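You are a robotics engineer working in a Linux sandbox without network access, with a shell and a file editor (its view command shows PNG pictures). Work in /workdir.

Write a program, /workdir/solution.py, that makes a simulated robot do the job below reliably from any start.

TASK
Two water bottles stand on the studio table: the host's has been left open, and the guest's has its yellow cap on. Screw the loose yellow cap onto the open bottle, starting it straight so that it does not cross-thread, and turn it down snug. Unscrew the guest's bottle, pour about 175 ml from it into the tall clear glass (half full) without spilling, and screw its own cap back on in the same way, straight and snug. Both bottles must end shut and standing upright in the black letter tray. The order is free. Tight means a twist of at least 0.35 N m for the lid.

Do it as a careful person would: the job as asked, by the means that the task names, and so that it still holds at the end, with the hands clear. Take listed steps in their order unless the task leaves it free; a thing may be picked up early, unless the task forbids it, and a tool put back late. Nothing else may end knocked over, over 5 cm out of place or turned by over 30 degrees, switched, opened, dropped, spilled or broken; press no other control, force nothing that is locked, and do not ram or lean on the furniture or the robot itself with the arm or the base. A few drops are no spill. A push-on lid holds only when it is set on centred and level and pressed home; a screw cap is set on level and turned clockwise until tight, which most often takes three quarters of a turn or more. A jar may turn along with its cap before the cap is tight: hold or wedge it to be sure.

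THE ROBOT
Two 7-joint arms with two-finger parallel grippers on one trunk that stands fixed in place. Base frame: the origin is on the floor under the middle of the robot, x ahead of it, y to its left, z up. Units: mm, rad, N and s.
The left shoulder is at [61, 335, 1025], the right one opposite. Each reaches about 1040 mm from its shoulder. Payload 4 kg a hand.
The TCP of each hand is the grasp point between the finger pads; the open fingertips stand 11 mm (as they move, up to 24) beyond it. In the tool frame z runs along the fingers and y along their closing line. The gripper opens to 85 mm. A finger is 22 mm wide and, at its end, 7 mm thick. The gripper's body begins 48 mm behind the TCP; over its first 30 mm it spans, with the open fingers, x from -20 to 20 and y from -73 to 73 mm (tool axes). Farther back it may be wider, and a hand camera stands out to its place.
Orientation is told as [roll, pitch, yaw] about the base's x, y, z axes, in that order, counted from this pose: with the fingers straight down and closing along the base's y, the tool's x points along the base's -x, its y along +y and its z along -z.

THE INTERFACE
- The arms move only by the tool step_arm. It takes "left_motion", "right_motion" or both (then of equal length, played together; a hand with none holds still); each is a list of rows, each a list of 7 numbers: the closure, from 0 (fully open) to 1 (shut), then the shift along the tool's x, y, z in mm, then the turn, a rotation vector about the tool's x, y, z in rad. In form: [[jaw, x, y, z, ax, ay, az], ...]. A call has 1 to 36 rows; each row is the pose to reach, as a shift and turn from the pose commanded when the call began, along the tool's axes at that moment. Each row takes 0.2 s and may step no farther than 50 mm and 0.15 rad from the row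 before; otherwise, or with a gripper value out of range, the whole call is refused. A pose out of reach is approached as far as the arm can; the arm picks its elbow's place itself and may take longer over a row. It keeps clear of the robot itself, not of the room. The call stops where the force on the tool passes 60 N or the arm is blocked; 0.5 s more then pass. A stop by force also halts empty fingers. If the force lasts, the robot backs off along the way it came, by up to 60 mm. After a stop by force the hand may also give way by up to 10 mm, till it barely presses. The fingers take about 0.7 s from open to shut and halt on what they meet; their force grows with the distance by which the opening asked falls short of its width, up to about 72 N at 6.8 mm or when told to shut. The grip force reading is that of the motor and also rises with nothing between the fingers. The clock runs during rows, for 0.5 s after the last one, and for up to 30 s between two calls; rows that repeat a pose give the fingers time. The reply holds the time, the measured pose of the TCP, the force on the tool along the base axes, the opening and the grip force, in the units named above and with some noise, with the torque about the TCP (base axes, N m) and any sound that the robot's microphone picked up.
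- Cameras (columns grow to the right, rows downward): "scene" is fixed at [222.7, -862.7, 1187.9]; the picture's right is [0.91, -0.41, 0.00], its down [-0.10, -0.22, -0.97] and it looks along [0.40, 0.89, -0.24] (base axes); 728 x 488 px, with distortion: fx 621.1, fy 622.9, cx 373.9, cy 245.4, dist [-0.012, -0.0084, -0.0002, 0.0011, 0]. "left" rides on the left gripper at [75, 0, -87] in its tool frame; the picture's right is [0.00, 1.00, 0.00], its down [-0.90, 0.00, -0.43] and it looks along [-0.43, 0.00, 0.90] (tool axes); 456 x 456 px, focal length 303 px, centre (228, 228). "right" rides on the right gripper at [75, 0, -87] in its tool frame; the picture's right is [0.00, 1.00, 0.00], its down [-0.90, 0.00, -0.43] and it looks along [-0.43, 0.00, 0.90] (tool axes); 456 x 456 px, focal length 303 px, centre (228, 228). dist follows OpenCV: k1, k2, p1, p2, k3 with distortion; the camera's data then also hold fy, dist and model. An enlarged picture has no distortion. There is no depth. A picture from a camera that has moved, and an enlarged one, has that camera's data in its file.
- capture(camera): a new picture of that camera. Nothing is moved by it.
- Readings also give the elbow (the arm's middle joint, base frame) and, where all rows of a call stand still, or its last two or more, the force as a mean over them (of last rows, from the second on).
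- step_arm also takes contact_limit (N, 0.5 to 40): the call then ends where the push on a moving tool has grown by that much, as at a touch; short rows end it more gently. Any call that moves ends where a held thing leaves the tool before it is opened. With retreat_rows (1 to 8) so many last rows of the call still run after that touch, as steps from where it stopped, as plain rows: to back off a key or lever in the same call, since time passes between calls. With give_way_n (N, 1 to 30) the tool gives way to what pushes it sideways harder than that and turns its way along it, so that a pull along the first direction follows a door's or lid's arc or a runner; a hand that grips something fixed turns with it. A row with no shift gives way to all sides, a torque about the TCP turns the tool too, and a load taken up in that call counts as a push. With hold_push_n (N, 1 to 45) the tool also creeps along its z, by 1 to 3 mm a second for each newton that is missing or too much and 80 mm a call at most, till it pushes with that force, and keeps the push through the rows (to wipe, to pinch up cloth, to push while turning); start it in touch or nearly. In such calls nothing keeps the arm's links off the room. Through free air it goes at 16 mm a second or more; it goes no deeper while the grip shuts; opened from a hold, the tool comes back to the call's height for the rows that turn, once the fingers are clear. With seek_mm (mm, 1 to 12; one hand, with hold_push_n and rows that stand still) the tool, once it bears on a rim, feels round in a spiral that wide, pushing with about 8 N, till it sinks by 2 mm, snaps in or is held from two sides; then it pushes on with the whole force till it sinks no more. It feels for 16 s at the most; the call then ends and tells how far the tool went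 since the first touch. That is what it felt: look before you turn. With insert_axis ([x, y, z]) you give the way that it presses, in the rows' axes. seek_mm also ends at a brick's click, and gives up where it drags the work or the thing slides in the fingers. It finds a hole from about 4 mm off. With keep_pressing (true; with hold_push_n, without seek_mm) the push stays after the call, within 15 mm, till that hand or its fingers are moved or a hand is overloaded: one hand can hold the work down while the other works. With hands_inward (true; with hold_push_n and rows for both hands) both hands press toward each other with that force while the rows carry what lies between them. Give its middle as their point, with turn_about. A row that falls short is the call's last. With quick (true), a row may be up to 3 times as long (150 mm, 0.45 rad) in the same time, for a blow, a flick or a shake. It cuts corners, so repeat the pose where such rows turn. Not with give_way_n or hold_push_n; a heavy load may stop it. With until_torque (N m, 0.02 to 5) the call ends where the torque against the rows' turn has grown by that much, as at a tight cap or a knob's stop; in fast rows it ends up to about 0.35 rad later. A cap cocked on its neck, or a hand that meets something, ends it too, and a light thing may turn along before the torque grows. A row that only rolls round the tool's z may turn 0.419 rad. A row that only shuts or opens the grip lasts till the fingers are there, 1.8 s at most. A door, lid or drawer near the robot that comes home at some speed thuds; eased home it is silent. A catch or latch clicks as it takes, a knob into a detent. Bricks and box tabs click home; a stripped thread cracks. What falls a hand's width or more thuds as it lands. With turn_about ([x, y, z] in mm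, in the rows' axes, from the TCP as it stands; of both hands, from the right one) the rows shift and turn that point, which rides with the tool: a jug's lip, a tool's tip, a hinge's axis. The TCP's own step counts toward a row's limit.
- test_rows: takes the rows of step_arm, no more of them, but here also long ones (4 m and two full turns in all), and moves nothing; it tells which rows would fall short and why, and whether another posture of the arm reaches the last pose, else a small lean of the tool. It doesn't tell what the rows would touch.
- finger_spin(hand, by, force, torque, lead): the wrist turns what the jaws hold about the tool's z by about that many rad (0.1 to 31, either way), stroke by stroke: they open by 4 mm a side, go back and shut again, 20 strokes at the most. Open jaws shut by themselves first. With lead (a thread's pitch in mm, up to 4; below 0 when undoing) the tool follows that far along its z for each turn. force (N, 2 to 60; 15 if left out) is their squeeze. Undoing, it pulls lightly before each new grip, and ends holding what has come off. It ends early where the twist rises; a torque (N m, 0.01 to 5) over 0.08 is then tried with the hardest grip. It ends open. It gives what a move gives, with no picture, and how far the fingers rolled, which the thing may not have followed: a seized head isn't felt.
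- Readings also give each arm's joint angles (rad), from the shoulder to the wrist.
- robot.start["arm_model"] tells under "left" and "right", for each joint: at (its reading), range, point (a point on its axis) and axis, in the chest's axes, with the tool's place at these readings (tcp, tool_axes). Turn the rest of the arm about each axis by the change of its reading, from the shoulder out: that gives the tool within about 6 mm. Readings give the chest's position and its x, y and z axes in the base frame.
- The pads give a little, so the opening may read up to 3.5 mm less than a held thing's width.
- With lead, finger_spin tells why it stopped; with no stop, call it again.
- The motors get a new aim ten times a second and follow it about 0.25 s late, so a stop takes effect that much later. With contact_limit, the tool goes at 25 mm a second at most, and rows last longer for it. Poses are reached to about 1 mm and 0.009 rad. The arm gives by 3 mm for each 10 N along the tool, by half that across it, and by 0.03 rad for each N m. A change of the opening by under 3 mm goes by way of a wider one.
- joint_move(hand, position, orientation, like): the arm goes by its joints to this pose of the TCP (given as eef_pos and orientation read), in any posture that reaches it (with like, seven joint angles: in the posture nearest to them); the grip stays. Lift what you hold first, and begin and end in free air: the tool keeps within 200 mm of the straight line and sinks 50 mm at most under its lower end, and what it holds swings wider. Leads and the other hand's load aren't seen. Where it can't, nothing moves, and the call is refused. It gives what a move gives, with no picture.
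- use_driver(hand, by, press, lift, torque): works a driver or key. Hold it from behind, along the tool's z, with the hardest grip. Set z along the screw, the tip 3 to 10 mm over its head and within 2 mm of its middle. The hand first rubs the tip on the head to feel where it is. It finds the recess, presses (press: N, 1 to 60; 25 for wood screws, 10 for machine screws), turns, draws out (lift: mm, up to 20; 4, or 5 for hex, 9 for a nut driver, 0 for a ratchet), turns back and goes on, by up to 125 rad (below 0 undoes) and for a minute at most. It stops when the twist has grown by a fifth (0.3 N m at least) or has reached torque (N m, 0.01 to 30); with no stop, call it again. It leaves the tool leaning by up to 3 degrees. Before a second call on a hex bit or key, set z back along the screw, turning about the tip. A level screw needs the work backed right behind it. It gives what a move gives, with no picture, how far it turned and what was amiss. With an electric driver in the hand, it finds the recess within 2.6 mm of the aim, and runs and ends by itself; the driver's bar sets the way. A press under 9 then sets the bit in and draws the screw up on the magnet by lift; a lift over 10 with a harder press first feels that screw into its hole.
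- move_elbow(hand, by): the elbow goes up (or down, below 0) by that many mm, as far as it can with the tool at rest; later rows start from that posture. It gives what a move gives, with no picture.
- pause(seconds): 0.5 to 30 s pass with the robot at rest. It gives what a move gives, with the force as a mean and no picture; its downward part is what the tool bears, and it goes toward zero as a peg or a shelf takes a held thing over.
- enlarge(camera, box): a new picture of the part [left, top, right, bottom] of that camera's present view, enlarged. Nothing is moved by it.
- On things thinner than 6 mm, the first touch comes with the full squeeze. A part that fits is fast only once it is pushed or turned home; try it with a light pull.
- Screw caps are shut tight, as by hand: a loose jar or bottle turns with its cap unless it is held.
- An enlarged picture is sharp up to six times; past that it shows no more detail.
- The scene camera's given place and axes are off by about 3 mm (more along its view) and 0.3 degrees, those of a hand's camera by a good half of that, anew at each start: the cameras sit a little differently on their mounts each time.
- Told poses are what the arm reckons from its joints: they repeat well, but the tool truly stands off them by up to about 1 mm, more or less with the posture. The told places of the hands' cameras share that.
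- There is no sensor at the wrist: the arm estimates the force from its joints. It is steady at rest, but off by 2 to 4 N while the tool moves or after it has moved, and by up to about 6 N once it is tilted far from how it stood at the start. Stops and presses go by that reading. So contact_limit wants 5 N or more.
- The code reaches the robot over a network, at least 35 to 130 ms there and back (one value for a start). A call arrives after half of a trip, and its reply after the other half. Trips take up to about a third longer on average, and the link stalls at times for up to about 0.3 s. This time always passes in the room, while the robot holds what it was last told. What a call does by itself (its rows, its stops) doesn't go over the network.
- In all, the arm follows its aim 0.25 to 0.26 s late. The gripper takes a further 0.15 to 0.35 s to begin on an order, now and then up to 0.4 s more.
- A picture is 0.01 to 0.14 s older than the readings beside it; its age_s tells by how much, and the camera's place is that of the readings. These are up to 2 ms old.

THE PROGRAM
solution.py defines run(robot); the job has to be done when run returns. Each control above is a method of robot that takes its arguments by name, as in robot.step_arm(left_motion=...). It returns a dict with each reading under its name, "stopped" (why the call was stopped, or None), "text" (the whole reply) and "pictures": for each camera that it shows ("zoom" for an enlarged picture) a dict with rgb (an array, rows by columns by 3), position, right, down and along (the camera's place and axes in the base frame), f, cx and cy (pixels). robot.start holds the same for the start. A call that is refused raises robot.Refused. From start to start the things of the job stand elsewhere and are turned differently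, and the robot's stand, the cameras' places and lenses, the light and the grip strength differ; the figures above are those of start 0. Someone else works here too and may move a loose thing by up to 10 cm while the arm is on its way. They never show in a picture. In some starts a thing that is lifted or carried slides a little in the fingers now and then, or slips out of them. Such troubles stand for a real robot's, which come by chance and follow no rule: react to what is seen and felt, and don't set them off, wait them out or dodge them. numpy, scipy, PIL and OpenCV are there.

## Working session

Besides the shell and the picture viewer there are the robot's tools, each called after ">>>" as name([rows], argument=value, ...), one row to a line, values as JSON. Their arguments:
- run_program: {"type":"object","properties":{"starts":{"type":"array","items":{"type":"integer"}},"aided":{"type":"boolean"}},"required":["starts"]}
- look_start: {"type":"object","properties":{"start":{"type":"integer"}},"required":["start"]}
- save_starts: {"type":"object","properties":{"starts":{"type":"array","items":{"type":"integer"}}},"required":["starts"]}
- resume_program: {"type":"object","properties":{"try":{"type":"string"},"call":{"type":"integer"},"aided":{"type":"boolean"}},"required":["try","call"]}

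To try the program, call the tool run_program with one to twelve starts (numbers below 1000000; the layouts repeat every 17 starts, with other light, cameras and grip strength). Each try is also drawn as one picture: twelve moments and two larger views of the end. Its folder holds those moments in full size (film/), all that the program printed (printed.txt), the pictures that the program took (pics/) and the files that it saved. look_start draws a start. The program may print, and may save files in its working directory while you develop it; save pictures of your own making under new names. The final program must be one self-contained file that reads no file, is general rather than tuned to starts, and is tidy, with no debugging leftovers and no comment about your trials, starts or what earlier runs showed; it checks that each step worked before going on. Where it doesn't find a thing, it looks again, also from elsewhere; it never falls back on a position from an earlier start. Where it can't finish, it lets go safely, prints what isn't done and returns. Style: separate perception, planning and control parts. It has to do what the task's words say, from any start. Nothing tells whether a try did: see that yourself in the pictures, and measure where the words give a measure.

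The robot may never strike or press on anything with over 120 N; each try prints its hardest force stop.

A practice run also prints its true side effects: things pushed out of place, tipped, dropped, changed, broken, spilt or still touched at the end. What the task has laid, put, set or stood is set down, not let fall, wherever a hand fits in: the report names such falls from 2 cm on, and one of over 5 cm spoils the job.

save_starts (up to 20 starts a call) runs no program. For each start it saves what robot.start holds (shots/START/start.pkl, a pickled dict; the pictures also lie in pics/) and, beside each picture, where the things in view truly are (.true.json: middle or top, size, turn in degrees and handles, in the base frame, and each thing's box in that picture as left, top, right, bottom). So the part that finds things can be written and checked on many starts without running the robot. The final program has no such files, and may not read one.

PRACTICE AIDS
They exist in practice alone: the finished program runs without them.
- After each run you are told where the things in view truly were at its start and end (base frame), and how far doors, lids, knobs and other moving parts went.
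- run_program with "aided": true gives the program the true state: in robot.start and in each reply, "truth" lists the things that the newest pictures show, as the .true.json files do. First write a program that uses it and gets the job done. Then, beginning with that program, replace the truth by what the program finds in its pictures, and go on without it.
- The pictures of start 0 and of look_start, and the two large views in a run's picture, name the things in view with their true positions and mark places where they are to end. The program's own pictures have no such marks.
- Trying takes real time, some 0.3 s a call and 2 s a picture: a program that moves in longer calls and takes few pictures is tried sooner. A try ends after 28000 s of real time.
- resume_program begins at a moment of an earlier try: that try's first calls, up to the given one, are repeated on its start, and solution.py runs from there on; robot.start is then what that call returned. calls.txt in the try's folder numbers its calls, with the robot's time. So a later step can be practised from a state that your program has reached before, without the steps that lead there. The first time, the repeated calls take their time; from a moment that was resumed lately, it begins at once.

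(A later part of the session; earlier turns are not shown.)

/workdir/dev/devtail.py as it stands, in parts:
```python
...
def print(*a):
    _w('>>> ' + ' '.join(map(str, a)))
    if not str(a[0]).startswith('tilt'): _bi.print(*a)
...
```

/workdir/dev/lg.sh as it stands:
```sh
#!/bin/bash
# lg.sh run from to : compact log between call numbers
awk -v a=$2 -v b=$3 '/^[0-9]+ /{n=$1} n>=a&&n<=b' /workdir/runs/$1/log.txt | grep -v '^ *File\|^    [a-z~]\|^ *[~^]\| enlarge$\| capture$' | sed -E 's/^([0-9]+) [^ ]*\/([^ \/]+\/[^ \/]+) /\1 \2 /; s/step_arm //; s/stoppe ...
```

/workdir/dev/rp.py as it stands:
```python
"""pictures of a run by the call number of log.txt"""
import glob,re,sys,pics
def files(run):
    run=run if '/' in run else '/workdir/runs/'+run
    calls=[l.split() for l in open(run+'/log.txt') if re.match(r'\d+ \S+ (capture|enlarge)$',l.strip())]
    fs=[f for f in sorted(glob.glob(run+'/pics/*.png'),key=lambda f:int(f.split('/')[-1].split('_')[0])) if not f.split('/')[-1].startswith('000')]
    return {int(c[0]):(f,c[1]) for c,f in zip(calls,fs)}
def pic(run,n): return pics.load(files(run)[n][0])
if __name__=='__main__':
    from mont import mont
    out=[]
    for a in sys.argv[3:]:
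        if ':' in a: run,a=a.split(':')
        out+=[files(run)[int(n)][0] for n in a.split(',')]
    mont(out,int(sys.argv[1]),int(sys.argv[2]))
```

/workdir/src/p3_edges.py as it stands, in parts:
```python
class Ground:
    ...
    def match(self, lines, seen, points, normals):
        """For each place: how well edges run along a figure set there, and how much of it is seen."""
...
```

```bash
cd /workdir/dev; python3 rp.py 4 400 017_start0:44,54,104,111; grep -n "fit_yellow 2" ../runs/017_start2/log.txt | sed -n 10,18p | cut -c1-110; grep -n "fit_yellow 5" ../runs/015_start11[12]/log.txt | cut -c1-130
```

```text
84:      fit_yellow 2 [-115.4 2.1 21.1] d[-2.7 2.1 -2.7] sup 0.98
93:      fit_yellow 2 [565.6 -101.0 751.1] d[-2.2 4.4 -2.9] sup 1.00
97:      fit_yellow 2 [564.4 -101.4 750.2] d[-3.4 4.0 -3.8] sup 0.96
99:      fit_yellow 2 [565.0 -100.9 752.9] d[-2.8 4.6 -1.1] sup 0.96
158:      fit_yellow 2 [566.1 -108.7 742.6] d[1.2 -7.3 -11.4] sup 1.00
161:      fit_yellow 2 [566.1 -108.7 742.6] d[2.3 -5.5 -11.4] sup 0.99
163:      fit_yellow 2 [493.5 -177.7 753.6] d[-1.2 -5.2 -0.4] sup 0.24
168:      fit_yellow 2 [567.6 -102.5 752.2] d[2.7 -1.2 -1.8] sup 0.96
175:      fit_yellow 2 [566.2 -108.6 742.8] d[-1.4 -6.1 -11.2] sup 1.00
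../runs/015_start111/log.txt:17:      fit_yellow 5 [574.6 272.6 751.6] d[-0.2 -0.4 1.6] sup 1.00
../runs/015_start111/log.txt:184:      fit_yellow 5 [597.1 -105.0 753.2] d[-1.7 0.5 -0.8] sup 0.97
../runs/015_start111/log.txt:200:      fit_yellow 5 [574.1 271.2 750.8] d[-0.5 -1.4 0.8] sup 1.00
../runs/015_start111/log.txt:204:      fit_yellow 5 [574.2 271.0 751.9] d[0.1 -0.2 1.9] sup 1.00
../runs/015_start111/log.txt:209:      fit_yellow 5 [1.3 1.3 224.3] d[-0.1 1.3 -2.3] sup 0.65
../runs/015_start111/log.txt:214:      fit_yellow 5 [1.3 1.3 224.2] d[-0.1 1.3 -2.4] sup 0.63
../runs/015_start111/log.txt:229:      fit_yellow 5 [1.3 1.3 224.2] d[-0.1 1.3 -2.3] sup 0.63
../runs/015_start111/log.txt:249:      fit_yellow 5 [518.7 48.0 755.5] d[-1.4 0.5 1.5] sup 1.00
../runs/015_start111/log.txt:253:      fit_yellow 5 [518.4 47.3 756.3] d[-0.2 -0.7 2.3] sup 0.88
../runs/015_start111/log.txt:272:      fit_yellow 5 [519.7 45.7 754.3] d[1.3 -1.5 0.3] sup 0.99
../runs/015_start111/log.txt:531:      fit_yellow 5 [517.0 47.6 754.3] d[1.0 -2.0 0.3] sup 1.00
../runs/015_start111/log.txt:617:      fit_yellow 5 [516.9 47.8 755.1] d[0.2 -0.3 1.1] sup 0.98
../runs/015_start111/log.txt:628:      fit_yellow 5 [599.9 -103.4 751.5] d[1.0 2.1 -2.5] sup 0.97
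../runs/015_start111/log.txt:630:      fit_yellow 5 [517.1 49.6 754.2] d[0.5 1.5 0.2] sup 1.00
../runs/015_start112/log.txt:15:      fit_yellow 5 [519.0 207.1 749.0] d[4.1 3.3 -1.0] sup 1.00
../runs/015_start112/log.txt:174:      fit_yellow 5 [570.3 -148.4 753.5] d[-0.4 0.0 -0.5] sup 0.98
../runs/015_start112/log.txt:190:      fit_yellow 5 [517.1 206.7 749.0] d[-1.8 -0.4 -1.0] sup 0.98
../runs/015_start112/log.txt:194:      fit_yellow 5 [517.6 206.7 750.3] d[0.4 -0.0 0.3] sup 0.99
../runs/015_start112/log.txt:200:      fit_yellow 5 [2.3 -0.6 226.0] d[-0.2 -0.6 -0.4] sup 0.64
../runs/015_start112/log.txt:206:      fit_yellow 5 [2.3 -0.6 225.9] d[-0.2 -0.6 -0.4] sup 0.64
../runs/015_start112/log.txt:223:      fit_yellow 5 [2.3 -0.6 225.9] d[-0.2 -0.6 -0.4] sup 0.64
../runs/015_start112/log.txt:241:      fit_yellow 5 [520.4 23.8 755.1] d[0.1 -1.9 1.1] sup 1.00
../runs/015_start112/log.txt:245:      fit_yellow 5 [520.3 23.7 756.0] d[-0.2 -0.1 2.0] sup 0.97
../runs/015_start112/log.txt:263:      fit_yellow 5 [519.8 24.8 753.6] d[-0.4 1.1 -0.4] sup 0.99
../runs/015_start112/log.txt:453:      fit_yellow 5 [520.1 29.2 754.1] d[-0.1 -0.8 0.1] sup 0.97
../runs/015_start112/log.txt:464:      fit_yellow 5 [571.6 -147.3 752.7] d[0.9 1.1 -1.3] sup 1.00
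../runs/015_start112/log.txt:466:      fit_yellow 5 [520.6 29.7 754.8] d[0.4 -0.2 0.8] sup 1.00
```

View /tmp/m.png

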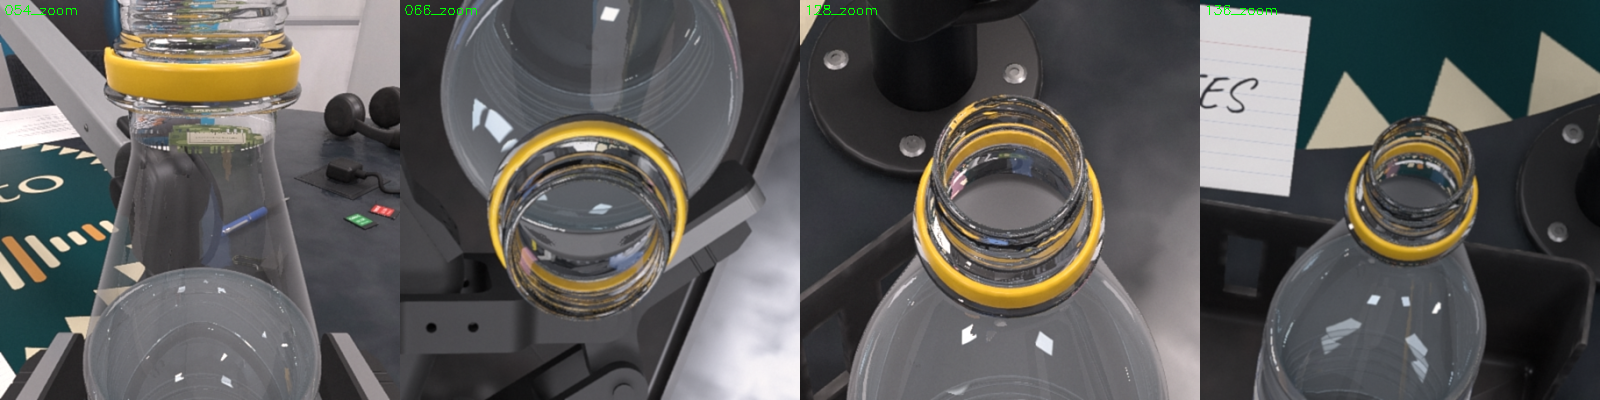

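```bash
cd /workdir/dev; python3 - <<'E'
import re,glob
for f in sorted(glob.glob('../runs/015_start*/log.txt'))+['../runs/017_start%d/log.txt'%s for s in (0,2,10,11)]:
    out=[];who='';t=0
    for l in open(f):
        m=re.match(r'(\d+) (\S+)',l)
        if m:
            if 'enlarge' in l: who=m.group(2)
            k=re.search(r' t(\d+)/',l)
            if k: t=int(k.group(1))
        m=re.match(r'\s+fit_yellow 2 \[(\S+) (\S+) (\S+)\] d\[\S+ \S+ (\S+)\] sup (\S+)',l)
        if m and float(m.group(3))>700 and float(m.group(5))>0.6:
            tag='N' if 'measure_neck' in who else 'C' if 'close_on' in who else 'S'
            out.append(f"{tag}{t}:{float(m.group(4)):.0f}")
    print(f.split('/')[2],' '.join(out[:40]))
E
```

```text
015_start111 S12:1 S24:-2 S52:-0 C55:2 C78:2 N91:-4 N96:-1 N96:1 N137:-7 C309:2 C409:2 N430:0 S530:1 C534:2 N587:0
015_start112 S12:1 S24:-2 S51:-0 C54:2 C74:2 N87:-2 N92:-2 N92:-0 N133:-0 C290:2 C390:2 N410:0
015_start113 S12:0 S24:-1 S52:-1 C55:1 C75:1 N88:1 N93:1 N93:0 N132:0 C286:1 C388:1 N409:0
015_start114 S12:-2 S24:-3 S52:-3 C55:-3 C77:-2 N89:-4 N94:-3 N94:-0 N134:-1 C290:-2 C389:-2 N409:-1
015_start116 S12:1 S24:-4 S52:-2 C55:1 C77:1 N89:-3 N95:-3 N95:-1 N134:-1 C284:1 C386:1 N406:-1
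015_start117 S12:-1 S19:-2 S45:-3 C49:-2 C72:-2 N84:-3 N90:-2 N90:-0 N130:-2 C289:-2 C391:-2 N412:-0
015_start118 S12:-0 S25:1 S56:-3 C60:-2 C83:-2 N96:2 N102:3 N102:1 N142:-2 C308:-2 C411:-2 N432:1
015_start119 S12:-1 S19:-2 S45:-3 C48:-1 C72:-1 N85:-2 N91:-1 N91:0 N133:-1 C306:-0 C407:-0 N428:0
015_start120 S12:1 S25:-1 S52:-1 C55:2 C79:2 N92:-0 N98:-0 N98:-0 N140:-0 C315:2 C425:2 N446:-0
015_start121 S12:1 S24:-0 S51:0 C54:2 C75:2 N88:0 N94:0 N94:-0 N135:-1 C331:2 C431:2 N451:0
015_start123 S12:-2 S25:-1 S52:-3 C55:-1 C75:-1 N87:-0 N93:0 N93:0 N134:-1 C284:-2 C385:-2 N405:0
015_start132 S12:1 S25:-2 S51:0 C55:2 C76:3 N88:-1 N94:-1 N94:-0 N136:0 C294:3 C404:3 N424:-0
017_start0 S12:-0 S25:-2 S52:-3 C56:-1 C78:-2 N90:-3 N96:-1 N96:1 S194:-10 S194:-10 S210:-7 S225:-11 S225:-11 S241:-7 S256:-10 S256:-10 S272:-7 S287:-10 S287:-10 S303:-7 S318:-10 S318:-10 S334:-7 S350:-11 S350:-11 S366:-7 S381:-10 S381:-11 S397:-6 S412:-11 S412:-10 S428:-7 S443:-11 S443:-11 S459:-7 S474:-11 S474:-11 S489:-7 S507:-11 S507:-11
017_start2 S12:-2 S19:-2 S46:-4 C50:-3 C72:-3 N84:-3 N90:-4 N90:-1 S170:-11 S170:-11 S187:-2 S203:-11 S203:-11 S221:-2 S237:-11 S237:-11 S254:-2 S270:-12 S270:-12 S287:-2 S303:-12 S303:-12 S320:-2 S338:-11 S338:-11 S354:-2 S370:-12 S370:-12 S387:-2 S405:-11 S405:-11 S422:-2 S439:-11 S439:-11 S456:-2 S473:-11 S473:-11 S489:-2 S508:-12 S508:-11
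017_start10 S12:-1 S25:-1 S54:-2 C57:-1 C79:-1 N92:0 N98:0 N98:0 N140:0 C298:-1 S405:-2 C409:-1 N431:-0 S584:-2 C588:-1 N610:-0 S847:-2 C851:-1 N872:-0 S1105:-2 C1109:-1 N1130:-0 S1359:-2 C1362:-1 N1384:0 S1600:-2 C1603:-0 N1625:-0 S1834:-3 C1838:-1 N1860:0 S2071:-2 C2074:-1 N2096:0 S2303:-2 C2307:-1 N2328:0 S2538:-0
017_start11 S12:-1 S25:0 S54:-1 C57:0 C78:1 N91:1 N97:2 N97:1 S158:-2 C162:0 N185:0 S233:-3 C236:0 N258:1 S303:-2 C306:-0 N328:1 S373:-2 C377:0 N399:1 S588:-1 S620:-1 S654:-1 S688:-1 S722:-1
```

```bash
cd /workdir/dev; python3 - <<'E'
import re,glob,numpy as np
for f in sorted(glob.glob('../runs/01[457]_start*/log.txt')):
    out=[];who='';t=0
    for l in open(f):
        m=re.match(r'(\d+) (\S+)',l)
        if m:
            if 'enlarge' in l: who=m.group(2); n=m.group(1)
        m=re.match(r'\s+fit_yellow 2 \[(\S+) (\S+) (\S+)\] d\[(\S+) (\S+) (\S+)\] sup (\S+)',l)
        if m and 'seat_cap/measure_neck' in who:
            out.append(f"{n}:[{m.group(4)} {m.group(5)} {m.group(6)}]{m.group(7)}")
    print(f.split('/')[2],' '.join(out[:3]))
E
./lg.sh 015_start111 76 96 | cut -c1-170
```

```text
014_start13 80:[1.0 -0.2 -2.5]1.00 226:[1.3 -0.3 0.7]0.99
014_start3 123:[0.5 -0.3 -1.3]1.00 276:[-1.4 -0.3 0.1]0.99
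014_start5 83:[1.5 -0.4 -4.0]0.96 243:[0.4 -1.7 1.7]1.00
014_start6 80:[1.3 -0.7 -1.9]0.99 227:[-0.1 0.5 -1.2]0.97
014_start7 78:[1.0 -0.7 -0.2]0.93 282:[0.0 -0.0 0.0]0.77
014_start8 78:[1.1 0.6 -0.4]1.00 256:[0.8 -2.2 0.7]0.99
015_start111 78:[2.7 -1.6 -7.1]1.00 235:[0.7 -2.1 0.2]1.00 331:[-0.4 0.5 0.0]0.99
015_start112 78:[0.5 0.2 -0.3]0.99 232:[-0.5 0.5 0.4]1.00
015_start113 78:[-0.2 0.1 0.2]1.00 227:[-0.0 -1.7 0.0]0.97
015_start114 78:[0.5 -0.4 -0.8]1.00 225:[-1.4 3.2 -0.6]1.00
015_start116 79:[0.2 -0.2 -0.8]1.00 224:[-0.7 0.5 -0.6]1.00
015_start117 77:[0.5 -0.3 -2.2]1.00 230:[-0.1 -0.4 -0.0]1.00
015_start118 78:[1.1 0.2 -2.0]1.00 231:[-0.1 -2.2 0.7]1.00
015_start119 78:[0.5 -0.1 -0.9]1.00 227:[-0.3 1.6 0.5]0.97
015_start120 77:[0.2 -0.8 -0.1]0.99 228:[0.8 0.6 -0.1]0.96
015_start121 78:[-0.4 -0.9 -1.1]0.93 252:[-1.8 -1.3 0.1]0.94
015_start123 78:[1.5 0.6 -0.9]0.97 224:[-2.7 3.0 0.2]1.00
015_start132 79:[0.1 -0.5 0.1]0.97 228:[0.6 -0.4 -0.1]1.00
017_start0 446:[-1.0 -0.2 0.7]1.00
017_start1 78:[0.6 0.1 -1.7]1.00
017_start10 80:[-0.1 -0.3 0.4]1.00
017_start11 
017_start12 89:[-0.0 -0.5 -0.2]0.99 253:[-0.6 2.3 0.6]0.99
017_start13 80:[1.6 -0.6 -2.7]1.00 234:[0.7 0.3 0.7]0.97
017_start14 132:[0.4 0.1 -0.0]0.99 340:[-0.9 0.3 0.4]1.00
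017_start15 395:[1.1 -0.4 0.1]1.00
017_start16 78:[1.0 -0.4 -2.5]1.00
017_start2 490:[-0.0 1.7 -0.7]1.00
017_start6 81:[0.5 -0.1 -1.4]0.97 123:[1.8 1.8 -1.6]0.96 271:[-0.3 0.6 -0.2]0.99
017_start9 79:[1.8 -0.2 -3.5]0.99 268:[0.4 -0.3 0.6]0.94
76 release/set_jaw L p[596.5 -104.9 868.7] F[1 2 1] Mz-0.37 w76.4 g0 t136/263
   TRUE lid [596.0, -103.0, 1033.0] tilt 1 yaw 104.0
77 settle/pause pause L p[596.5 -104.8 868.8] F[1 3 1] Mz-0.40 w76.4 g0 R p[595.0 -103.6 1051.9] F[-0 2 -1] Mz0.07 w31.6 g46 t137/265
   fit_yellow 2 [598.9 -105.5 746.9] d[2.7 -1.6 -7.1] sup 1.00
   fit_yellow 3 [0.1 -0.3 24.3] d[0.3 -0.3 -0.4] sup 0.64
80 seat_cap/go R p[598.9 -106.4 1007.8] F[-0 1 -1] Mz-0.06 w31.6 g45 t139/272
   TRUE lid [600.0, -106.0, 989.0] tilt 0 yaw 104.0
   TRUE lid [600.0, -106.0, 988.0] tilt 0 yaw 104.0
   fit_yellow 3 [-0.1 -0.3 24.5] d[0.1 -0.3 -0.2] sup 0.64
82 go_exactly/go R p[598.8 -104.7 995.8] F[1 2 -1] Mz0.14 w31.6 g46 t140/275
   TRUE lid [600.0, -105.0, 977.0] tilt 0 yaw 104.0
83 go_exactly/go R p[598.9 -105.9 995.0] F[0 1 -2] Mz0.14 w31.6 g45 t141/276
   TRUE lid [600.0, -106.0, 976.0] tilt 0 yaw 104.0
84 go_exactly/go R p[598.3 -105.3 996.3] F[0 0 -2] Mz-0.07 w31.6 g46 t142/279
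   TRUE lid [599.0, -105.0, 977.0] tilt 0 yaw 104.0
85 <genexpr>/feel R p[599.1 -105.1 992.9] F[-0 1 -0] Mz0.00 w31.6 g45 t144/285 STOP r10 the force on the tool changed by as much as was asked; the commanded pose now lies
   TRUE lid [600.0, -105.0, 973.0] tilt 0 yaw 104.0
86 <genexpr>/feel R p[599.3 -104.9 992.9] F[0 1 -0] Mz0.05 w31.6 g46 t146/288 STOP r6 the force on the tool changed by as much as was asked; the commanded pose now lies o
87 take/set_jaw L p[596.3 -104.7 869.0] F[0 3 1] Mz-0.42 w56.7 g37 t148/291
88 take/pause pause L p[596.3 -104.7 869.0] F[0 3 0] Mz-0.43 w56.7 g36 R p[599.3 -104.9 992.9] F[0 1 -1] Mz0.01 w31.6 g46 t149/293
89 shut/seat_cap R p[595.6 -103.7 986.3] F[1 0 1] Mz0.18 w31.6 g45 t158/317 STOP r3 it sank and bears again, or is held from two sides; the commanded pose is now the meas
   TRUE water bottle [597.0, -104.0, 861.0] tilt 0 yaw -94.0
   TRUE lid [597.0, -104.0, 967.0] tilt 0 yaw 104.0
90 shut/run_down R p[596.0 -105.6 984.0] F[1 0 4] Mz0.15 w31.6 g46 t165/335
   TRUE water bottle [596.0, -105.0, 861.0] tilt 0 yaw -94.0
   TRUE lid [596.0, -104.0, 964.0] tilt 1 yaw -131.0
91 shut/run_down R p[594.7 -104.5 983.5] F[-0 0 -0] Mz0.27 w31.6 g46 t171/353 STOP r20 the torque grew by the amount asked; the commanded pose is now the measured one
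   TRUE water bottle [595.0, -104.0, 861.0] tilt 1 yaw -99.0
   TRUE lid [595.0, -103.0, 964.0] tilt 1 yaw -171.0
92 tighten/pause pause L p[596.2 -104.7 869.5] F[0 2 0] Mz-0.36 w55.9 g32 R p[594.8 -104.6 983.5] F[-0 0 -0] Mz0.27 w31.6 g46 t172/356
   TRUE water bottle [596.0, -104.0, 861.0] tilt 1 yaw -99.0
93 shut/tighten R p[594.5 -104.5 983.6] F[1 1 -1] Mz0.43 w31.6 g46 t173/359
94 tighten/pause pause L p[595.9 -104.7 869.5] F[-0 2 0] Mz-0.72 w55.9 g32 R p[594.3 -104.5 983.6] F[0 2 -1] Mz0.51 w31.6 g46 t174/362
95 shut/tighten R p[594.6 -104.7 983.5] F[-1 3 -1] Mz0.62 w31.6 g46 t174/364
   TRUE water bottle [595.0, -105.0, 861.0] tilt 1 yaw -100.0
96 tighten/pause pause L p[595.9 -104.9 869.5] F[0 2 0] Mz-0.88 w55.9 g32 R p[594.4 -104.6 983.6] F[0 2 -1] Mz0.61 w31.6 g46 t176/367
```

```bash
cd /workdir/dev; n=$(awk '/INJECT/{print last; exit} /^[0-9]+ /{last=$1}' ../runs/017_start1/log.txt); ./lg.sh 017_start1 $n $((n+46)) | cut -c1-150; grep -n "enlarge" ../runs/017_start1/log.txt | awk -F'[: ]' -v n=$n '$2>n{printf "%s ",$2}' | cut -c1-100
```

```text
157 withdraw/go R p[523.0 1.9 1100.0] F[0 -1 -1] Mz0.00 w31.6 g66 t276/616
   TRUE lid [522.0, 2.0, 1081.0] tilt 0 yaw -63.0
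>>> INJECT after withdraw
158 w/_drop R p[522.8 1.8 1100.4] F[1 -1 -1] Mz-0.01 w60.4 g0 t278/620 EXTRA {'heard': 'thud'}
   TRUE lid [520.0, 2.0, 968.0] tilt 23 yaw -63.0
159 w/_drop pause L p[524.6 -1.7 869.4] F[2 2 -1] Mz-0.62 w62.4 g66 R p[522.8 1.8 1100.4] F[0 -1 -1] Mz-0.05 w60.0 g0 t280/624
160 w/_drop R p[522.8 1.8 1100.4] F[0 -1 -1] Mz-0.06 w23.2 g0 t282/627
>>> Trouble: the guest's cap slipped out of the right hand.
161 release/set_jaw R p[522.8 1.8 1100.4] F[0 -1 -1] Mz-0.05 w40.0 g0 t283/630
162 swing/try_swing joint_move R p[320.3 -300.3 1289.9] F[0 -1 -1] Mz-0.02 w40.0 g0 t288/639
163 feel_down/feel L p[524.6 -1.6 869.4] F[3 2 -2] Mz-0.59 w62.4 g66 t289/643 STOP r3 the force on the tool changed by as much as was asked; the comma
164 feel_down/feel L p[524.6 -1.6 869.4] F[2 3 -1] Mz-0.39 w62.4 g66 t291/645 STOP r5 the force on the tool changed by as much as was asked; the comma
165 release/set_jaw L p[524.5 -1.6 869.3] F[2 2 -2] Mz-0.47 w85.2 g0 t292/647
166 withdraw/go L p[498.9 69.2 868.9] F[2 1 -1] Mz-0.48 w85.2 g0 t293/648
167 withdraw/go L p[498.9 68.9 1100.8] F[2 2 -3] Mz-0.53 w85.2 g0 t296/651
   locate_tray [570.0 -47.5 750.0] 0.0
169 swing/try_swing joint_move L p[516.4 428.5 1120.2] F[1 0 -1] Mz0.07 w85.2 g0 t304/660
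170 settle/pause pause L p[516.4 428.4 1120.2] F[1 -0 -1] Mz0.08 w85.2 g0 R p[320.5 -300.1 1289.9] F[0 -0 0] Mz-0.13 w40.4 g0 t305/662
   glass_candidates 0.68[586 429] 0.13[565 481] 0.11[562 375]
   cheapest hold the bottle: -1.2217304763960306
172 swing/try_swing joint_move L p[497.7 72.6 1099.7] F[3 2 -1] Mz-0.68 w85.2 g0 t312/671
173 settle/pause pause L p[497.8 72.5 1099.7] F[3 3 -1] Mz-0.78 w85.2 g0 R p[320.5 -300.1 1289.9] F[0 -1 1] Mz0.01 w40.4 g0 t313/672
   fit_yellow 2 [525.2 -1.9 752.0] d[1.9 -4.1 -2.0] sup 0.87
175 hold/go L p[498.6 68.8 894.0] F[2 3 -2] Mz-0.53 w85.2 g0 t315/676
176 settle/pause pause L p[498.6 68.6 894.4] F[2 2 -2] Mz-0.53 w85.2 g0 R p[320.5 -300.2 1289.8] F[1 -2 1] Mz0.00 w40.4 g0 t316/677
   fit_yellow 2 [524.5 -1.5 753.1] d[-0.7 0.4 -0.9] sup 0.99
178 creep/feel L p[524.8 -1.9 868.9] F[1 4 -1] Mz-0.50 w85.2 g0 t320/684
179 take/set_jaw L p[524.8 -1.8 868.9] F[1 4 -2] Mz-0.49 w62.4 g63 t322/688
180 take/pause pause L p[524.8 -1.8 868.9] F[2 4 -2] Mz-0.54 w62.4 g63 R p[320.5 -300.1 1289.9] F[1 -2 2] Mz-0.11 w40.4 g0 t323/689
   fit_yellow 2 [-113.7 -0.2 22.3] d[-1.2 -0.2 -1.0] sup 0.96
182 release/set_jaw R p[320.5 -300.1 1289.9] F[0 -2 2] Mz-0.13 w49.2 g0 t324/694
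183 swing/try_swing joint_move R p[523.9 -1.6 1053.1] F[1 -1 -1] Mz0.04 w49.2 g0 t336/721
184 release/set_jaw L p[524.8 -1.8 869.0] F[2 2 -2] Mz-0.54 w76.8 g0 t338/723
185 settle/pause pause L p[524.8 -1.8 868.9] F[2 2 -2] Mz-0.53 w76.8 g0 R p[524.0 -1.8 1053.2] F[1 -1 -1] Mz0.02 w49.2 g0 t339/726
   fit_yellow 5 [520.1 0.2 761.8] d[-4.4 1.8 7.8] sup 0.58
>>> Trouble: the neck of the guest's bottle cannot be made out.
188 withdraw/go R p[524.2 -1.6 1099.5] F[0 -1 -1] Mz-0.16 w49.2 g0 t340/731
189 swing/try_swing joint_move R p[320.3 -299.8 1289.7] F[0 -2 0] Mz-0.02 w49.2 g0 t352/744
190 release/set_jaw L p[524.8 -1.8 868.9] F[2 2 -2] Mz-0.54 w85.2 g0 t353/745
191 withdraw/go L p[498.8 69.5 869.3] F[2 2 -2] Mz-0.56 w85.2 g0 t354/746
192 withdraw/go L p[499.8 69.3 1100.2] F[2 2 -4] Mz-0.63 w85.2 g0 t357/749
   locate_tray [570.0 -47.5 750.0] 0.0
194 swing/try_swing joint_move L p[515.8 429.1 1120.4] F[1 0 -1] Mz0.05 w85.2 g0 t364/762
195 settle/pause pause L p[515.9 428.9 1120.3] F[1 0 -1] Mz0.05 w85.2 g0 R p[320.4 -299.8 1289.7] F[-0 -2 -0] Mz-0.06 w49.2 g0 t366/763
   glass_candidates 0.68[587 428] 0.13[565 482] 0.11[555 379]
   cheapest hold the bottle: -1.2217304763960306
197 swing/try_swing joint_move L p[498.7 69.0 1099.8] F[3 2 -2] Mz-0.62 w85.2 g0 t372/772
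198 settle/pause pause L p[498.7 68.9 1099.7] F[2 3 -2] Mz-0.55 w85.2 g0 R p[320.4 -299.8 1289.7] F[0 -2 -0] Mz-0.11 w49.2 g0 t373/773
   fit_yellow 5 [524.0 0.1 756.1] d[-0.4 1.7 2.1] sup 0.61
200 hold/go L p[498.1 69.8 893.8] F[2 2 -0] Mz-0.46 w85.2 g0 t376/778
201 settle/pause pause L p[498.0 69.8 894.3] F[1 2 -1] Mz-0.47 w85.2 g0 R p[320.4 -299.8 1289.7] F[0 -1 0] Mz-0.07 w49.2 g0 t377/781
   fit_yellow 5 [524.7 -2.0 753.0] d[0.7 -2.1 -1.0] sup 0.42
>>> Trouble: the guest's bottle is not in front of the left hand.
203 withdraw/go L p[471.8 140.4 893.5] F[2 2 -2] Mz-0.43 w85.2 g0 t378/784
171 174 177 181 186 187 196 199 202 208 211 213 216 222 225 227 230 236 239 241 244 250 253 255 256 
```

```bash
cd /workdir/dev; for s in 10 11; do n=$(awk '/>>> Trouble: the right hand did not get/{print last; exit} /^[0-9]+ /{last=$1}' ../runs/017_start$s/log.txt); ./lg.sh 017_start$s $((n-12)) $((n+1)) q | cut -c1-200; echo; done
```

```text
   fit_yellow 3 [878.8 -263.9 749.9] d[3.9 -11.4 -0.1] sup 0.18
   fit_yellow 3 [854.2 -246.0 765.7] d[-14.2 6.5 0.1] sup 0.30
   fit_yellow 3 [854.2 -247.9 765.3] d[-14.3 5.7 -0.4] sup 0.23
   fit_yellow 3 [864.0 -268.7 765.4] d[-4.7 -14.0 -0.2] sup 0.17
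   fit_yellow 3 [861.4 -270.7 766.1] d[-7.8 -15.0 0.5] sup 0.17
   fit_yellow 3 [862.1 -271.1 765.9] d[-7.8 -14.4 0.3] sup 0.15
   fit_yellow 3 [862.0 -270.6 765.1] d[-8.7 -13.2 -0.5] sup 0.22
   fit_yellow 3 [861.0 -258.9 766.2] d[-10.6 -0.7 0.6] sup 0.18
   fit_yellow 3 [862.9 -255.5 765.8] d[-9.7 3.1 0.1] sup 0.20
   fit_yellow 3 [862.4 -257.3 766.3] d[-11.4 1.6 0.6] sup 0.29
   fit_yellow 3 [863.1 -262.8 765.8] d[-11.7 -3.8 0.2] sup 0.27
   fit_yellow 3 [864.7 -260.7 765.6] d[-11.3 -1.8 -0.1] sup 0.20
   fit_yellow 3 [864.6 -263.7 765.5] d[-12.5 -5.1 -0.1] sup 0.14
   fit_yellow 3 [866.7 -257.4 765.5] d[-11.4 0.7 -0.1] sup 0.17
   fit_yellow 3 [867.4 -255.8 765.5] d[-11.7 1.6 -0.2] sup 0.19
   fit_yellow 3 [865.2 -252.1 765.5] d[-14.7 4.6 -0.1] sup 0.17
   fit_yellow 3 [867.3 -267.4 766.6] d[-13.2 -11.6 1.0] sup 0.16
   fit_yellow 3 [868.7 -266.6 766.1] d[-12.3 -11.8 0.5] sup 0.21
   fit_yellow 3 [866.5 -247.9 764.9] d[-14.8 5.7 -0.7] sup 0.23
259 swing/try_swing joint_move R p[330.3 -280.4 1189.5] F[0 -2 1] Mz0.39 w49.1 g0 q[0.8 -0.6 0.0 2.1 0.6 1.1 -0.9] t534/1410
260 settle/pause pause L p[329.7 520.2 1229.8] F[-0 -1 2] Mz-0.10 w85.2 g0 R p[330.3 -280.4 1189.5] F[-0 -2 2] Mz0.40 w49.1 g0 t535/1411
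   fit_yellow 3 [601.1 -172.8 754.5] d[11.9 -8.4 0.5] sup 0.17
   fit_yellow 3 [590.5 -175.5 770.6] d[7.8 -11.1 0.9] sup 0.18
   fit_yellow 3 [589.8 -176.8 769.5] d[7.1 -11.3 -0.1] sup 0.16
   fit_yellow 3 [589.1 -178.3 769.4] d[6.0 -11.7 -0.3] sup 0.17
   fit_yellow 3 [589.6 -181.0 769.3] d[6.1 -13.4 -0.3] sup 0.22
   fit_yellow 3 [588.4 -182.0 769.9] d[4.2 -13.5 0.2] sup 0.28
   fit_yellow 3 [595.4 -176.3 769.1] d[10.5 -7.0 -0.5] sup 0.34
   fit_yellow 3 [597.0 -176.5 769.3] d[11.1 -6.5 -0.4] sup 0.24
   fit_yellow 3 [587.3 -167.8 769.7] d[0.3 2.6 0.0] sup 0.23
   fit_yellow 3 [599.0 -177.3 769.9] d[11.0 -6.5 0.2] sup 0.17
   fit_yellow 3 [589.2 -170.8 769.6] d[0.0 0.0 0.0] sup 0.00
   fit_yellow 3 [602.9 -185.8 769.9] d[12.6 -15.1 0.3] sup 0.23
   fit_yellow 3 [603.9 -186.2 770.0] d[12.5 -15.7 0.4] sup 0.37
   fit_yellow 3 [605.4 -185.2 770.0] d[13.0 -15.2 0.4] sup 0.22
   fit_yellow 3 [606.5 -185.1 769.7] d[13.2 -15.8 0.1] sup 0.33
   fit_yellow 3 [604.6 -183.1 770.7] d[10.5 -14.5 1.0] sup 0.47
   fit_yellow 3 [604.2 -181.8 769.9] d[9.4 -14.2 0.3] sup 0.32
   fit_yellow 3 [606.0 -177.7 769.3] d[10.7 -11.1 -0.4] sup 0.33
   fit_yellow 3 [606.4 -177.7 770.2] d[10.8 -12.2 0.6] sup 0.19
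   fit_yellow 3 [608.7 -186.5 754.1] d[-2.8 -7.3 0.1] sup 0.29
   fit_yellow 3 [594.1 -190.3 769.7] d[-10.9 -11.1 0.0] sup 0.16
   fit_yellow 3 [593.7 -190.6 769.4] d[-11.4 -10.3 -0.3] sup 0.22
   fit_yellow 3 [597.2 -190.9 769.6] d[-8.2 -9.5 -0.1] sup 0.25
   fit_yellow 3 [596.1 -192.2 769.2] d[-9.7 -9.8 -0.4] sup 0.22
   fit_yellow 3 [597.8 -192.9 769.6] d[-8.7 -9.5 -0.0] sup 0.25
   fit_yellow 3 [599.6 -192.6 769.4] d[-7.7 -8.4 -0.3] sup 0.33
   fit_yellow 3 [600.8 -192.3 769.6] d[-7.5 -7.4 -0.1] sup 0.34
   fit_yellow 3 [601.7 -191.4 769.6] d[-7.6 -6.1 -0.1] sup 0.25
   fit_yellow 3 [602.3 -190.6 769.6] d[-8.1 -5.0 -0.0] sup 0.20
   fit_yellow 3 [603.0 -188.7 769.3] d[-8.5 -3.0 -0.3] sup 0.18
   fit_yellow 3 [603.2 -187.5 770.0] d[-9.4 -1.9 0.4] sup 0.23
   fit_yellow 3 [603.8 -186.3 770.2] d[-9.9 -0.9 0.6] sup 0.39
   fit_yellow 3 [606.5 -187.4 770.1] d[-8.3 -2.5 0.4] sup 0.34
   fit_yellow 3 [606.5 -185.7 770.2] d[-9.2 -1.5 0.5] sup 0.35
   fit_yellow 3 [604.4 -183.1 770.8] d[-12.0 0.3 1.1] sup 0.45
   fit_yellow 3 [606.6 -183.2 769.5] d[-10.5 -0.8 -0.2] sup 0.32
   fit_yellow 3 [604.7 -178.0 770.7] d[-12.9 3.4 1.1] sup 0.33
   fit_yellow 3 [606.6 -177.7 770.0] d[-11.3 2.7 0.3] sup 0.23
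   fit_yellow 3 [856.7 -29.4 749.9] d[-14.9 -12.8 -0.1] sup 0.17
   fit_yellow 3 [853.2 -10.8 765.7] d[-11.9 5.8 0.1] sup 0.24
   fit_yellow 3 [853.2 -12.4 765.8] d[-12.0 5.4 0.2] sup 0.16
   fit_yellow 3 [853.0 -32.3 765.6] d[-12.4 -13.5 -0.1] sup 0.17
   fit_yellow 3 [853.3 -32.1 765.4] d[-12.7 -12.3 -0.3] sup 0.17
   fit_yellow 3 [853.1 -33.6 766.0] d[-13.5 -12.8 0.3] sup 0.17
   fit_yellow 3 [854.9 -35.3 766.0] d[-12.6 -13.7 0.3] sup 0.16
   fit_yellow 3 [859.9 -18.4 765.1] d[-8.4 3.8 -0.6] sup 0.20
   fit_yellow 3 [860.2 -19.5 766.9] d[-9.2 3.2 1.3] sup 0.24
   fit_yellow 3 [861.2 -20.3 765.6] d[-9.2 2.7 -0.1] sup 0.26
   fit_yellow 3 [861.7 -20.7 765.7] d[-9.9 2.4 0.0] sup 0.19
   fit_yellow 3 [863.1 -24.3 765.5] d[-9.6 -1.3 -0.2] sup 0.17
   fit_yellow 3 [864.1 -22.7 765.6] d[-9.7 0.0 -0.0] sup 0.20
   fit_yellow 3 [865.1 -20.9 765.6] d[-9.8 1.4 -0.0] sup 0.21
   fit_yellow 3 [864.9 -19.8 766.5] d[-10.9 1.8 0.8] sup 0.23
   fit_yellow 3 [866.6 -18.2 765.2] d[-10.0 2.6 -0.5] sup 0.23
   fit_yellow 3 [862.8 -33.7 765.4] d[-14.4 -13.8 -0.2] sup 0.20
   fit_yellow 3 [863.2 -33.5 765.5] d[-14.5 -14.7 -0.1] sup 0.20
   fit_yellow 3 [864.4 -33.5 765.3] d[-13.6 -15.7 -0.4] sup 0.16
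   fit_yellow 3 [638.5 190.1 750.0] d[4.3 12.6 -0.0] sup 0.51
   fit_yellow 3 [624.4 180.5 765.7] d[-3.3 3.0 0.0] sup 0.48
   fit_yellow 3 [625.8 179.9 765.6] d[-2.0 3.5 -0.1] sup 0.59
   fit_yellow 3 [625.3 178.6 765.6] d[-2.8 3.3 -0.0] sup 0.46
   fit_yellow 3 [628.1 178.7 765.7] d[-0.5 4.4 0.0] sup 0.44
   fit_yellow 3 [628.2 178.4 765.8] d[-1.0 5.1 0.2] sup 0.52
   fit_yellow 3 [628.8 177.7 765.7] d[-1.2 5.1 0.1] sup 0.62
   fit_yellow 3 [629.7 176.4 765.6] d[-1.3 4.5 -0.1] sup 0.41
   fit_yellow 3 [626.6 173.8 765.8] d[-5.4 2.5 0.2] sup 0.46
   fit_yellow 3 [628.7 173.2 765.6] d[-4.4 2.1 -0.0] sup 0.46
   fit_yellow 3 [632.1 172.9 765.6] d[-2.2 1.9 -0.1] sup 0.42
   fit_yellow 3 [632.6 173.4 765.3] d[-2.7 2.4 -0.4] sup 0.41
   fit_yellow 3 [632.6 169.8 765.6] d[-3.8 -1.6 -0.1] sup 0.39
   fit_yellow 3 [634.5 168.4 764.9] d[-3.0 -3.4 -0.7] sup 0.36
   fit_yellow 3 [639.1 170.1 765.8] d[0.7 -2.4 0.2] sup 0.29
   fit_yellow 3 [625.9 180.4 765.6] d[-13.3 7.1 -0.0] sup 0.67
   fit_yellow 3 [627.3 180.2 765.6] d[-12.6 6.0 -0.0] sup 0.51
   fit_yellow 3 [631.2 179.2 765.7] d[-9.1 4.0 0.1] sup 0.55
   fit_yellow 3 [631.2 180.3 765.5] d[-9.4 3.9 -0.2] sup 0.46
266 swing/try_swing joint_move R p[320.0 -300.1 1289.2] F[0 -1 1] Mz0.15 w49.1 g0 q[-0.5 -0.3 0.0 1.5 -0.6 1.8 1.3] t558/1458
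   cheapest reach the cap: 1.5334678947057838
267 swing/try_swing joint_move REFUSED it found no way there; nothing moved {'hand': 'right', 'position': [620.9258207317673, 184.60972407766212, 1100.0], 'orientation': [0.0, 0.0, -1.608124
268 swing/try_swing joint_move R p[470.9 -57.6 1139.9] F[-1 -2 2] Mz0.01 w49.1 g0 q[0.6 0.2 -0.0 1.3 0.0 1.3 0.0] t563/1465
269 swing/try_swing joint_move REFUSED it found no way there; nothing moved {'hand': 'right', 'position': [620.9258207317673, 184.60972407766212, 1100.0], 'orientation': [0.0, 0.0, -1.608124
270 swing/go R p[560.0 86.2 1116.3] F[0 -0 0] Mz0.17 w49.1 g0 q[0.7 1.0 -0.1 0.1 0.1 2.0 0.5] t566/1469 EXTRA {'right hand out of reach, approached as far as the arm can': 'row 7 (row 7: joi
>>> Trouble: the right hand did not get through: out of reach.
271 swing/try_swing joint_move R p[319.8 -299.8 1289.5] F[-1 -2 2] Mz0.16 w49.1 g0 q[-0.5 -0.3 0.0 1.5 -0.6 1.8 1.3] t571/1475

108 feel_down/feel L p[597.1 -99.7 869.1] F[3 0 1] Mz-0.10 w59.3 g46 q[0.9 1.0 0.0 2.0 -0.4 -1.2 0.0] t192/429 STOP r6 the force on the tool changed by as much as was asked; the commanded po
109 release/set_jaw L p[597.1 -99.7 869.0] F[3 1 -1] Mz-0.15 w85.2 g0 q[0.9 1.0 0.0 2.0 -0.4 -1.2 0.0] t193/432
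   TRUE lid [550.0, -139.0, 894.0] tilt 20 yaw 87.0
110 withdraw/go L p[528.8 -68.0 869.0] F[3 1 1] Mz-0.20 w85.2 g0 q[0.9 1.0 -0.0 2.2 -0.5 -1.4 -0.0] t194/435
   TRUE lid [482.0, -107.0, 894.0] tilt 21 yaw 87.0
111 withdraw/go L p[528.5 -68.7 1100.4] F[1 1 -2] Mz-0.17 w85.2 g0 q[1.0 0.4 0.0 2.2 -0.7 -0.8 0.4] t197/438
   TRUE lid [481.0, -108.0, 1126.0] tilt 20 yaw 88.0
112 swing/try_swing joint_move L p[330.6 520.1 1230.2] F[0 1 1] Mz0.05 w85.2 g0 q[-1.0 -0.2 0.1 1.7 -0.5 1.4 1.1] t204/448 EXTRA {'heard': 'thud'}
   TRUE lid [576.0, 102.0, 760.0] tilt 0 yaw -6.0
113 settle/pause pause L p[329.5 519.6 1230.1] F[1 1 2] Mz0.08 w85.2 g0 R p[597.1 -99.4 1100.0] F[-1 -0 0] Mz-0.05 w49.2 g0 t205/450
   fit_yellow 3 [546.5 -121.1 754.0] d[0.0 0.0 0.0] sup 0.00
   fit_yellow 3 [540.0 -121.1 769.6] d[0.0 0.0 0.0] sup 0.00
   fit_yellow 3 [540.1 -122.3 769.6] d[0.0 0.0 0.0] sup 0.00
   fit_yellow 3 [540.4 -123.3 769.6] d[0.0 0.0 0.0] sup 0.00
   fit_yellow 3 [540.8 -124.4 769.6] d[0.0 0.0 0.0] sup 0.00
   fit_yellow 3 [541.5 -125.3 769.6] d[0.0 0.0 0.0] sup 0.00
   fit_yellow 3 [542.3 -126.1 769.6] d[0.0 0.0 0.0] sup 0.00
   fit_yellow 3 [543.2 -126.8 769.6] d[0.0 0.0 0.0] sup 0.00
   fit_yellow 3 [544.3 -127.2 769.6] d[0.0 0.0 0.0] sup 0.00
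   fit_yellow 3 [545.3 -127.5 769.6] d[0.0 0.0 0.0] sup 0.00
   fit_yellow 3 [546.5 -127.6 769.6] d[0.0 0.0 0.0] sup 0.00
   fit_yellow 3 [546.2 -105.8 769.7] d[-1.4 21.7 0.0] sup 0.19
   fit_yellow 3 [548.7 -127.2 769.6] d[0.0 0.0 0.0] sup 0.00
   fit_yellow 3 [549.6 -113.5 769.7] d[-0.1 13.2 0.0] sup 0.17
   fit_yellow 3 [559.0 -126.6 769.7] d[8.3 -0.5 0.0] sup 0.18
   fit_yellow 3 [551.5 -125.3 769.6] d[0.0 0.0 0.0] sup 0.00
   fit_yellow 3 [552.1 -124.4 769.6] d[0.0 0.0 0.0] sup 0.00
   fit_yellow 3 [552.6 -123.3 769.6] d[0.0 0.0 0.0] sup 0.00
   fit_yellow 3 [552.9 -122.3 769.6] d[0.0 0.0 0.0] sup 0.00
   fit_yellow 3 [574.7 102.9 754.3] d[-0.8 -1.9 0.3] sup 1.00
   cheapest reach the cap: 1.2295087499356203
117 swing/try_swing joint_move REFUSED it found no way there; nothing moved {'hand': 'right', 'position': [574.7387704226859, 102.93242560992746, 1100.0], 'orientation': [0.0, 0.0, -1.912083
118 swing/try_swing joint_move R p[586.1 1.9 1139.9] F[-2 1 -1] Mz-0.24 w49.2 g0 q[0.5 0.6 -0.0 0.8 0.0 1.5 0.0] t216/467
119 swing/try_swing joint_move REFUSED it found no way there; nothing moved {'hand': 'right', 'position': [574.7387704226859, 102.93242560992746, 1100.0], 'orientation': [0.0, 0.0, -1.912083
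120 swing/go R p[579.1 61.7 1116.5] F[-1 1 -0] Mz-0.05 w49.2 g0 q[0.6 1.0 -0.1 0.0 0.1 2.0 0.3] t218/471 EXTRA {'right hand out of reach, approached as far as the arm can': 'row 5 (row 5: jo
>>> Trouble: the right hand did not get through: out of reach.
121 swing/try_swing joint_move R p[319.7 -300.6 1290.0] F[1 1 -2] Mz-0.04 w49.2 g0 q[-0.7 -0.3 0.0 1.5 -0.7 1.8 1.4] t223/478
```

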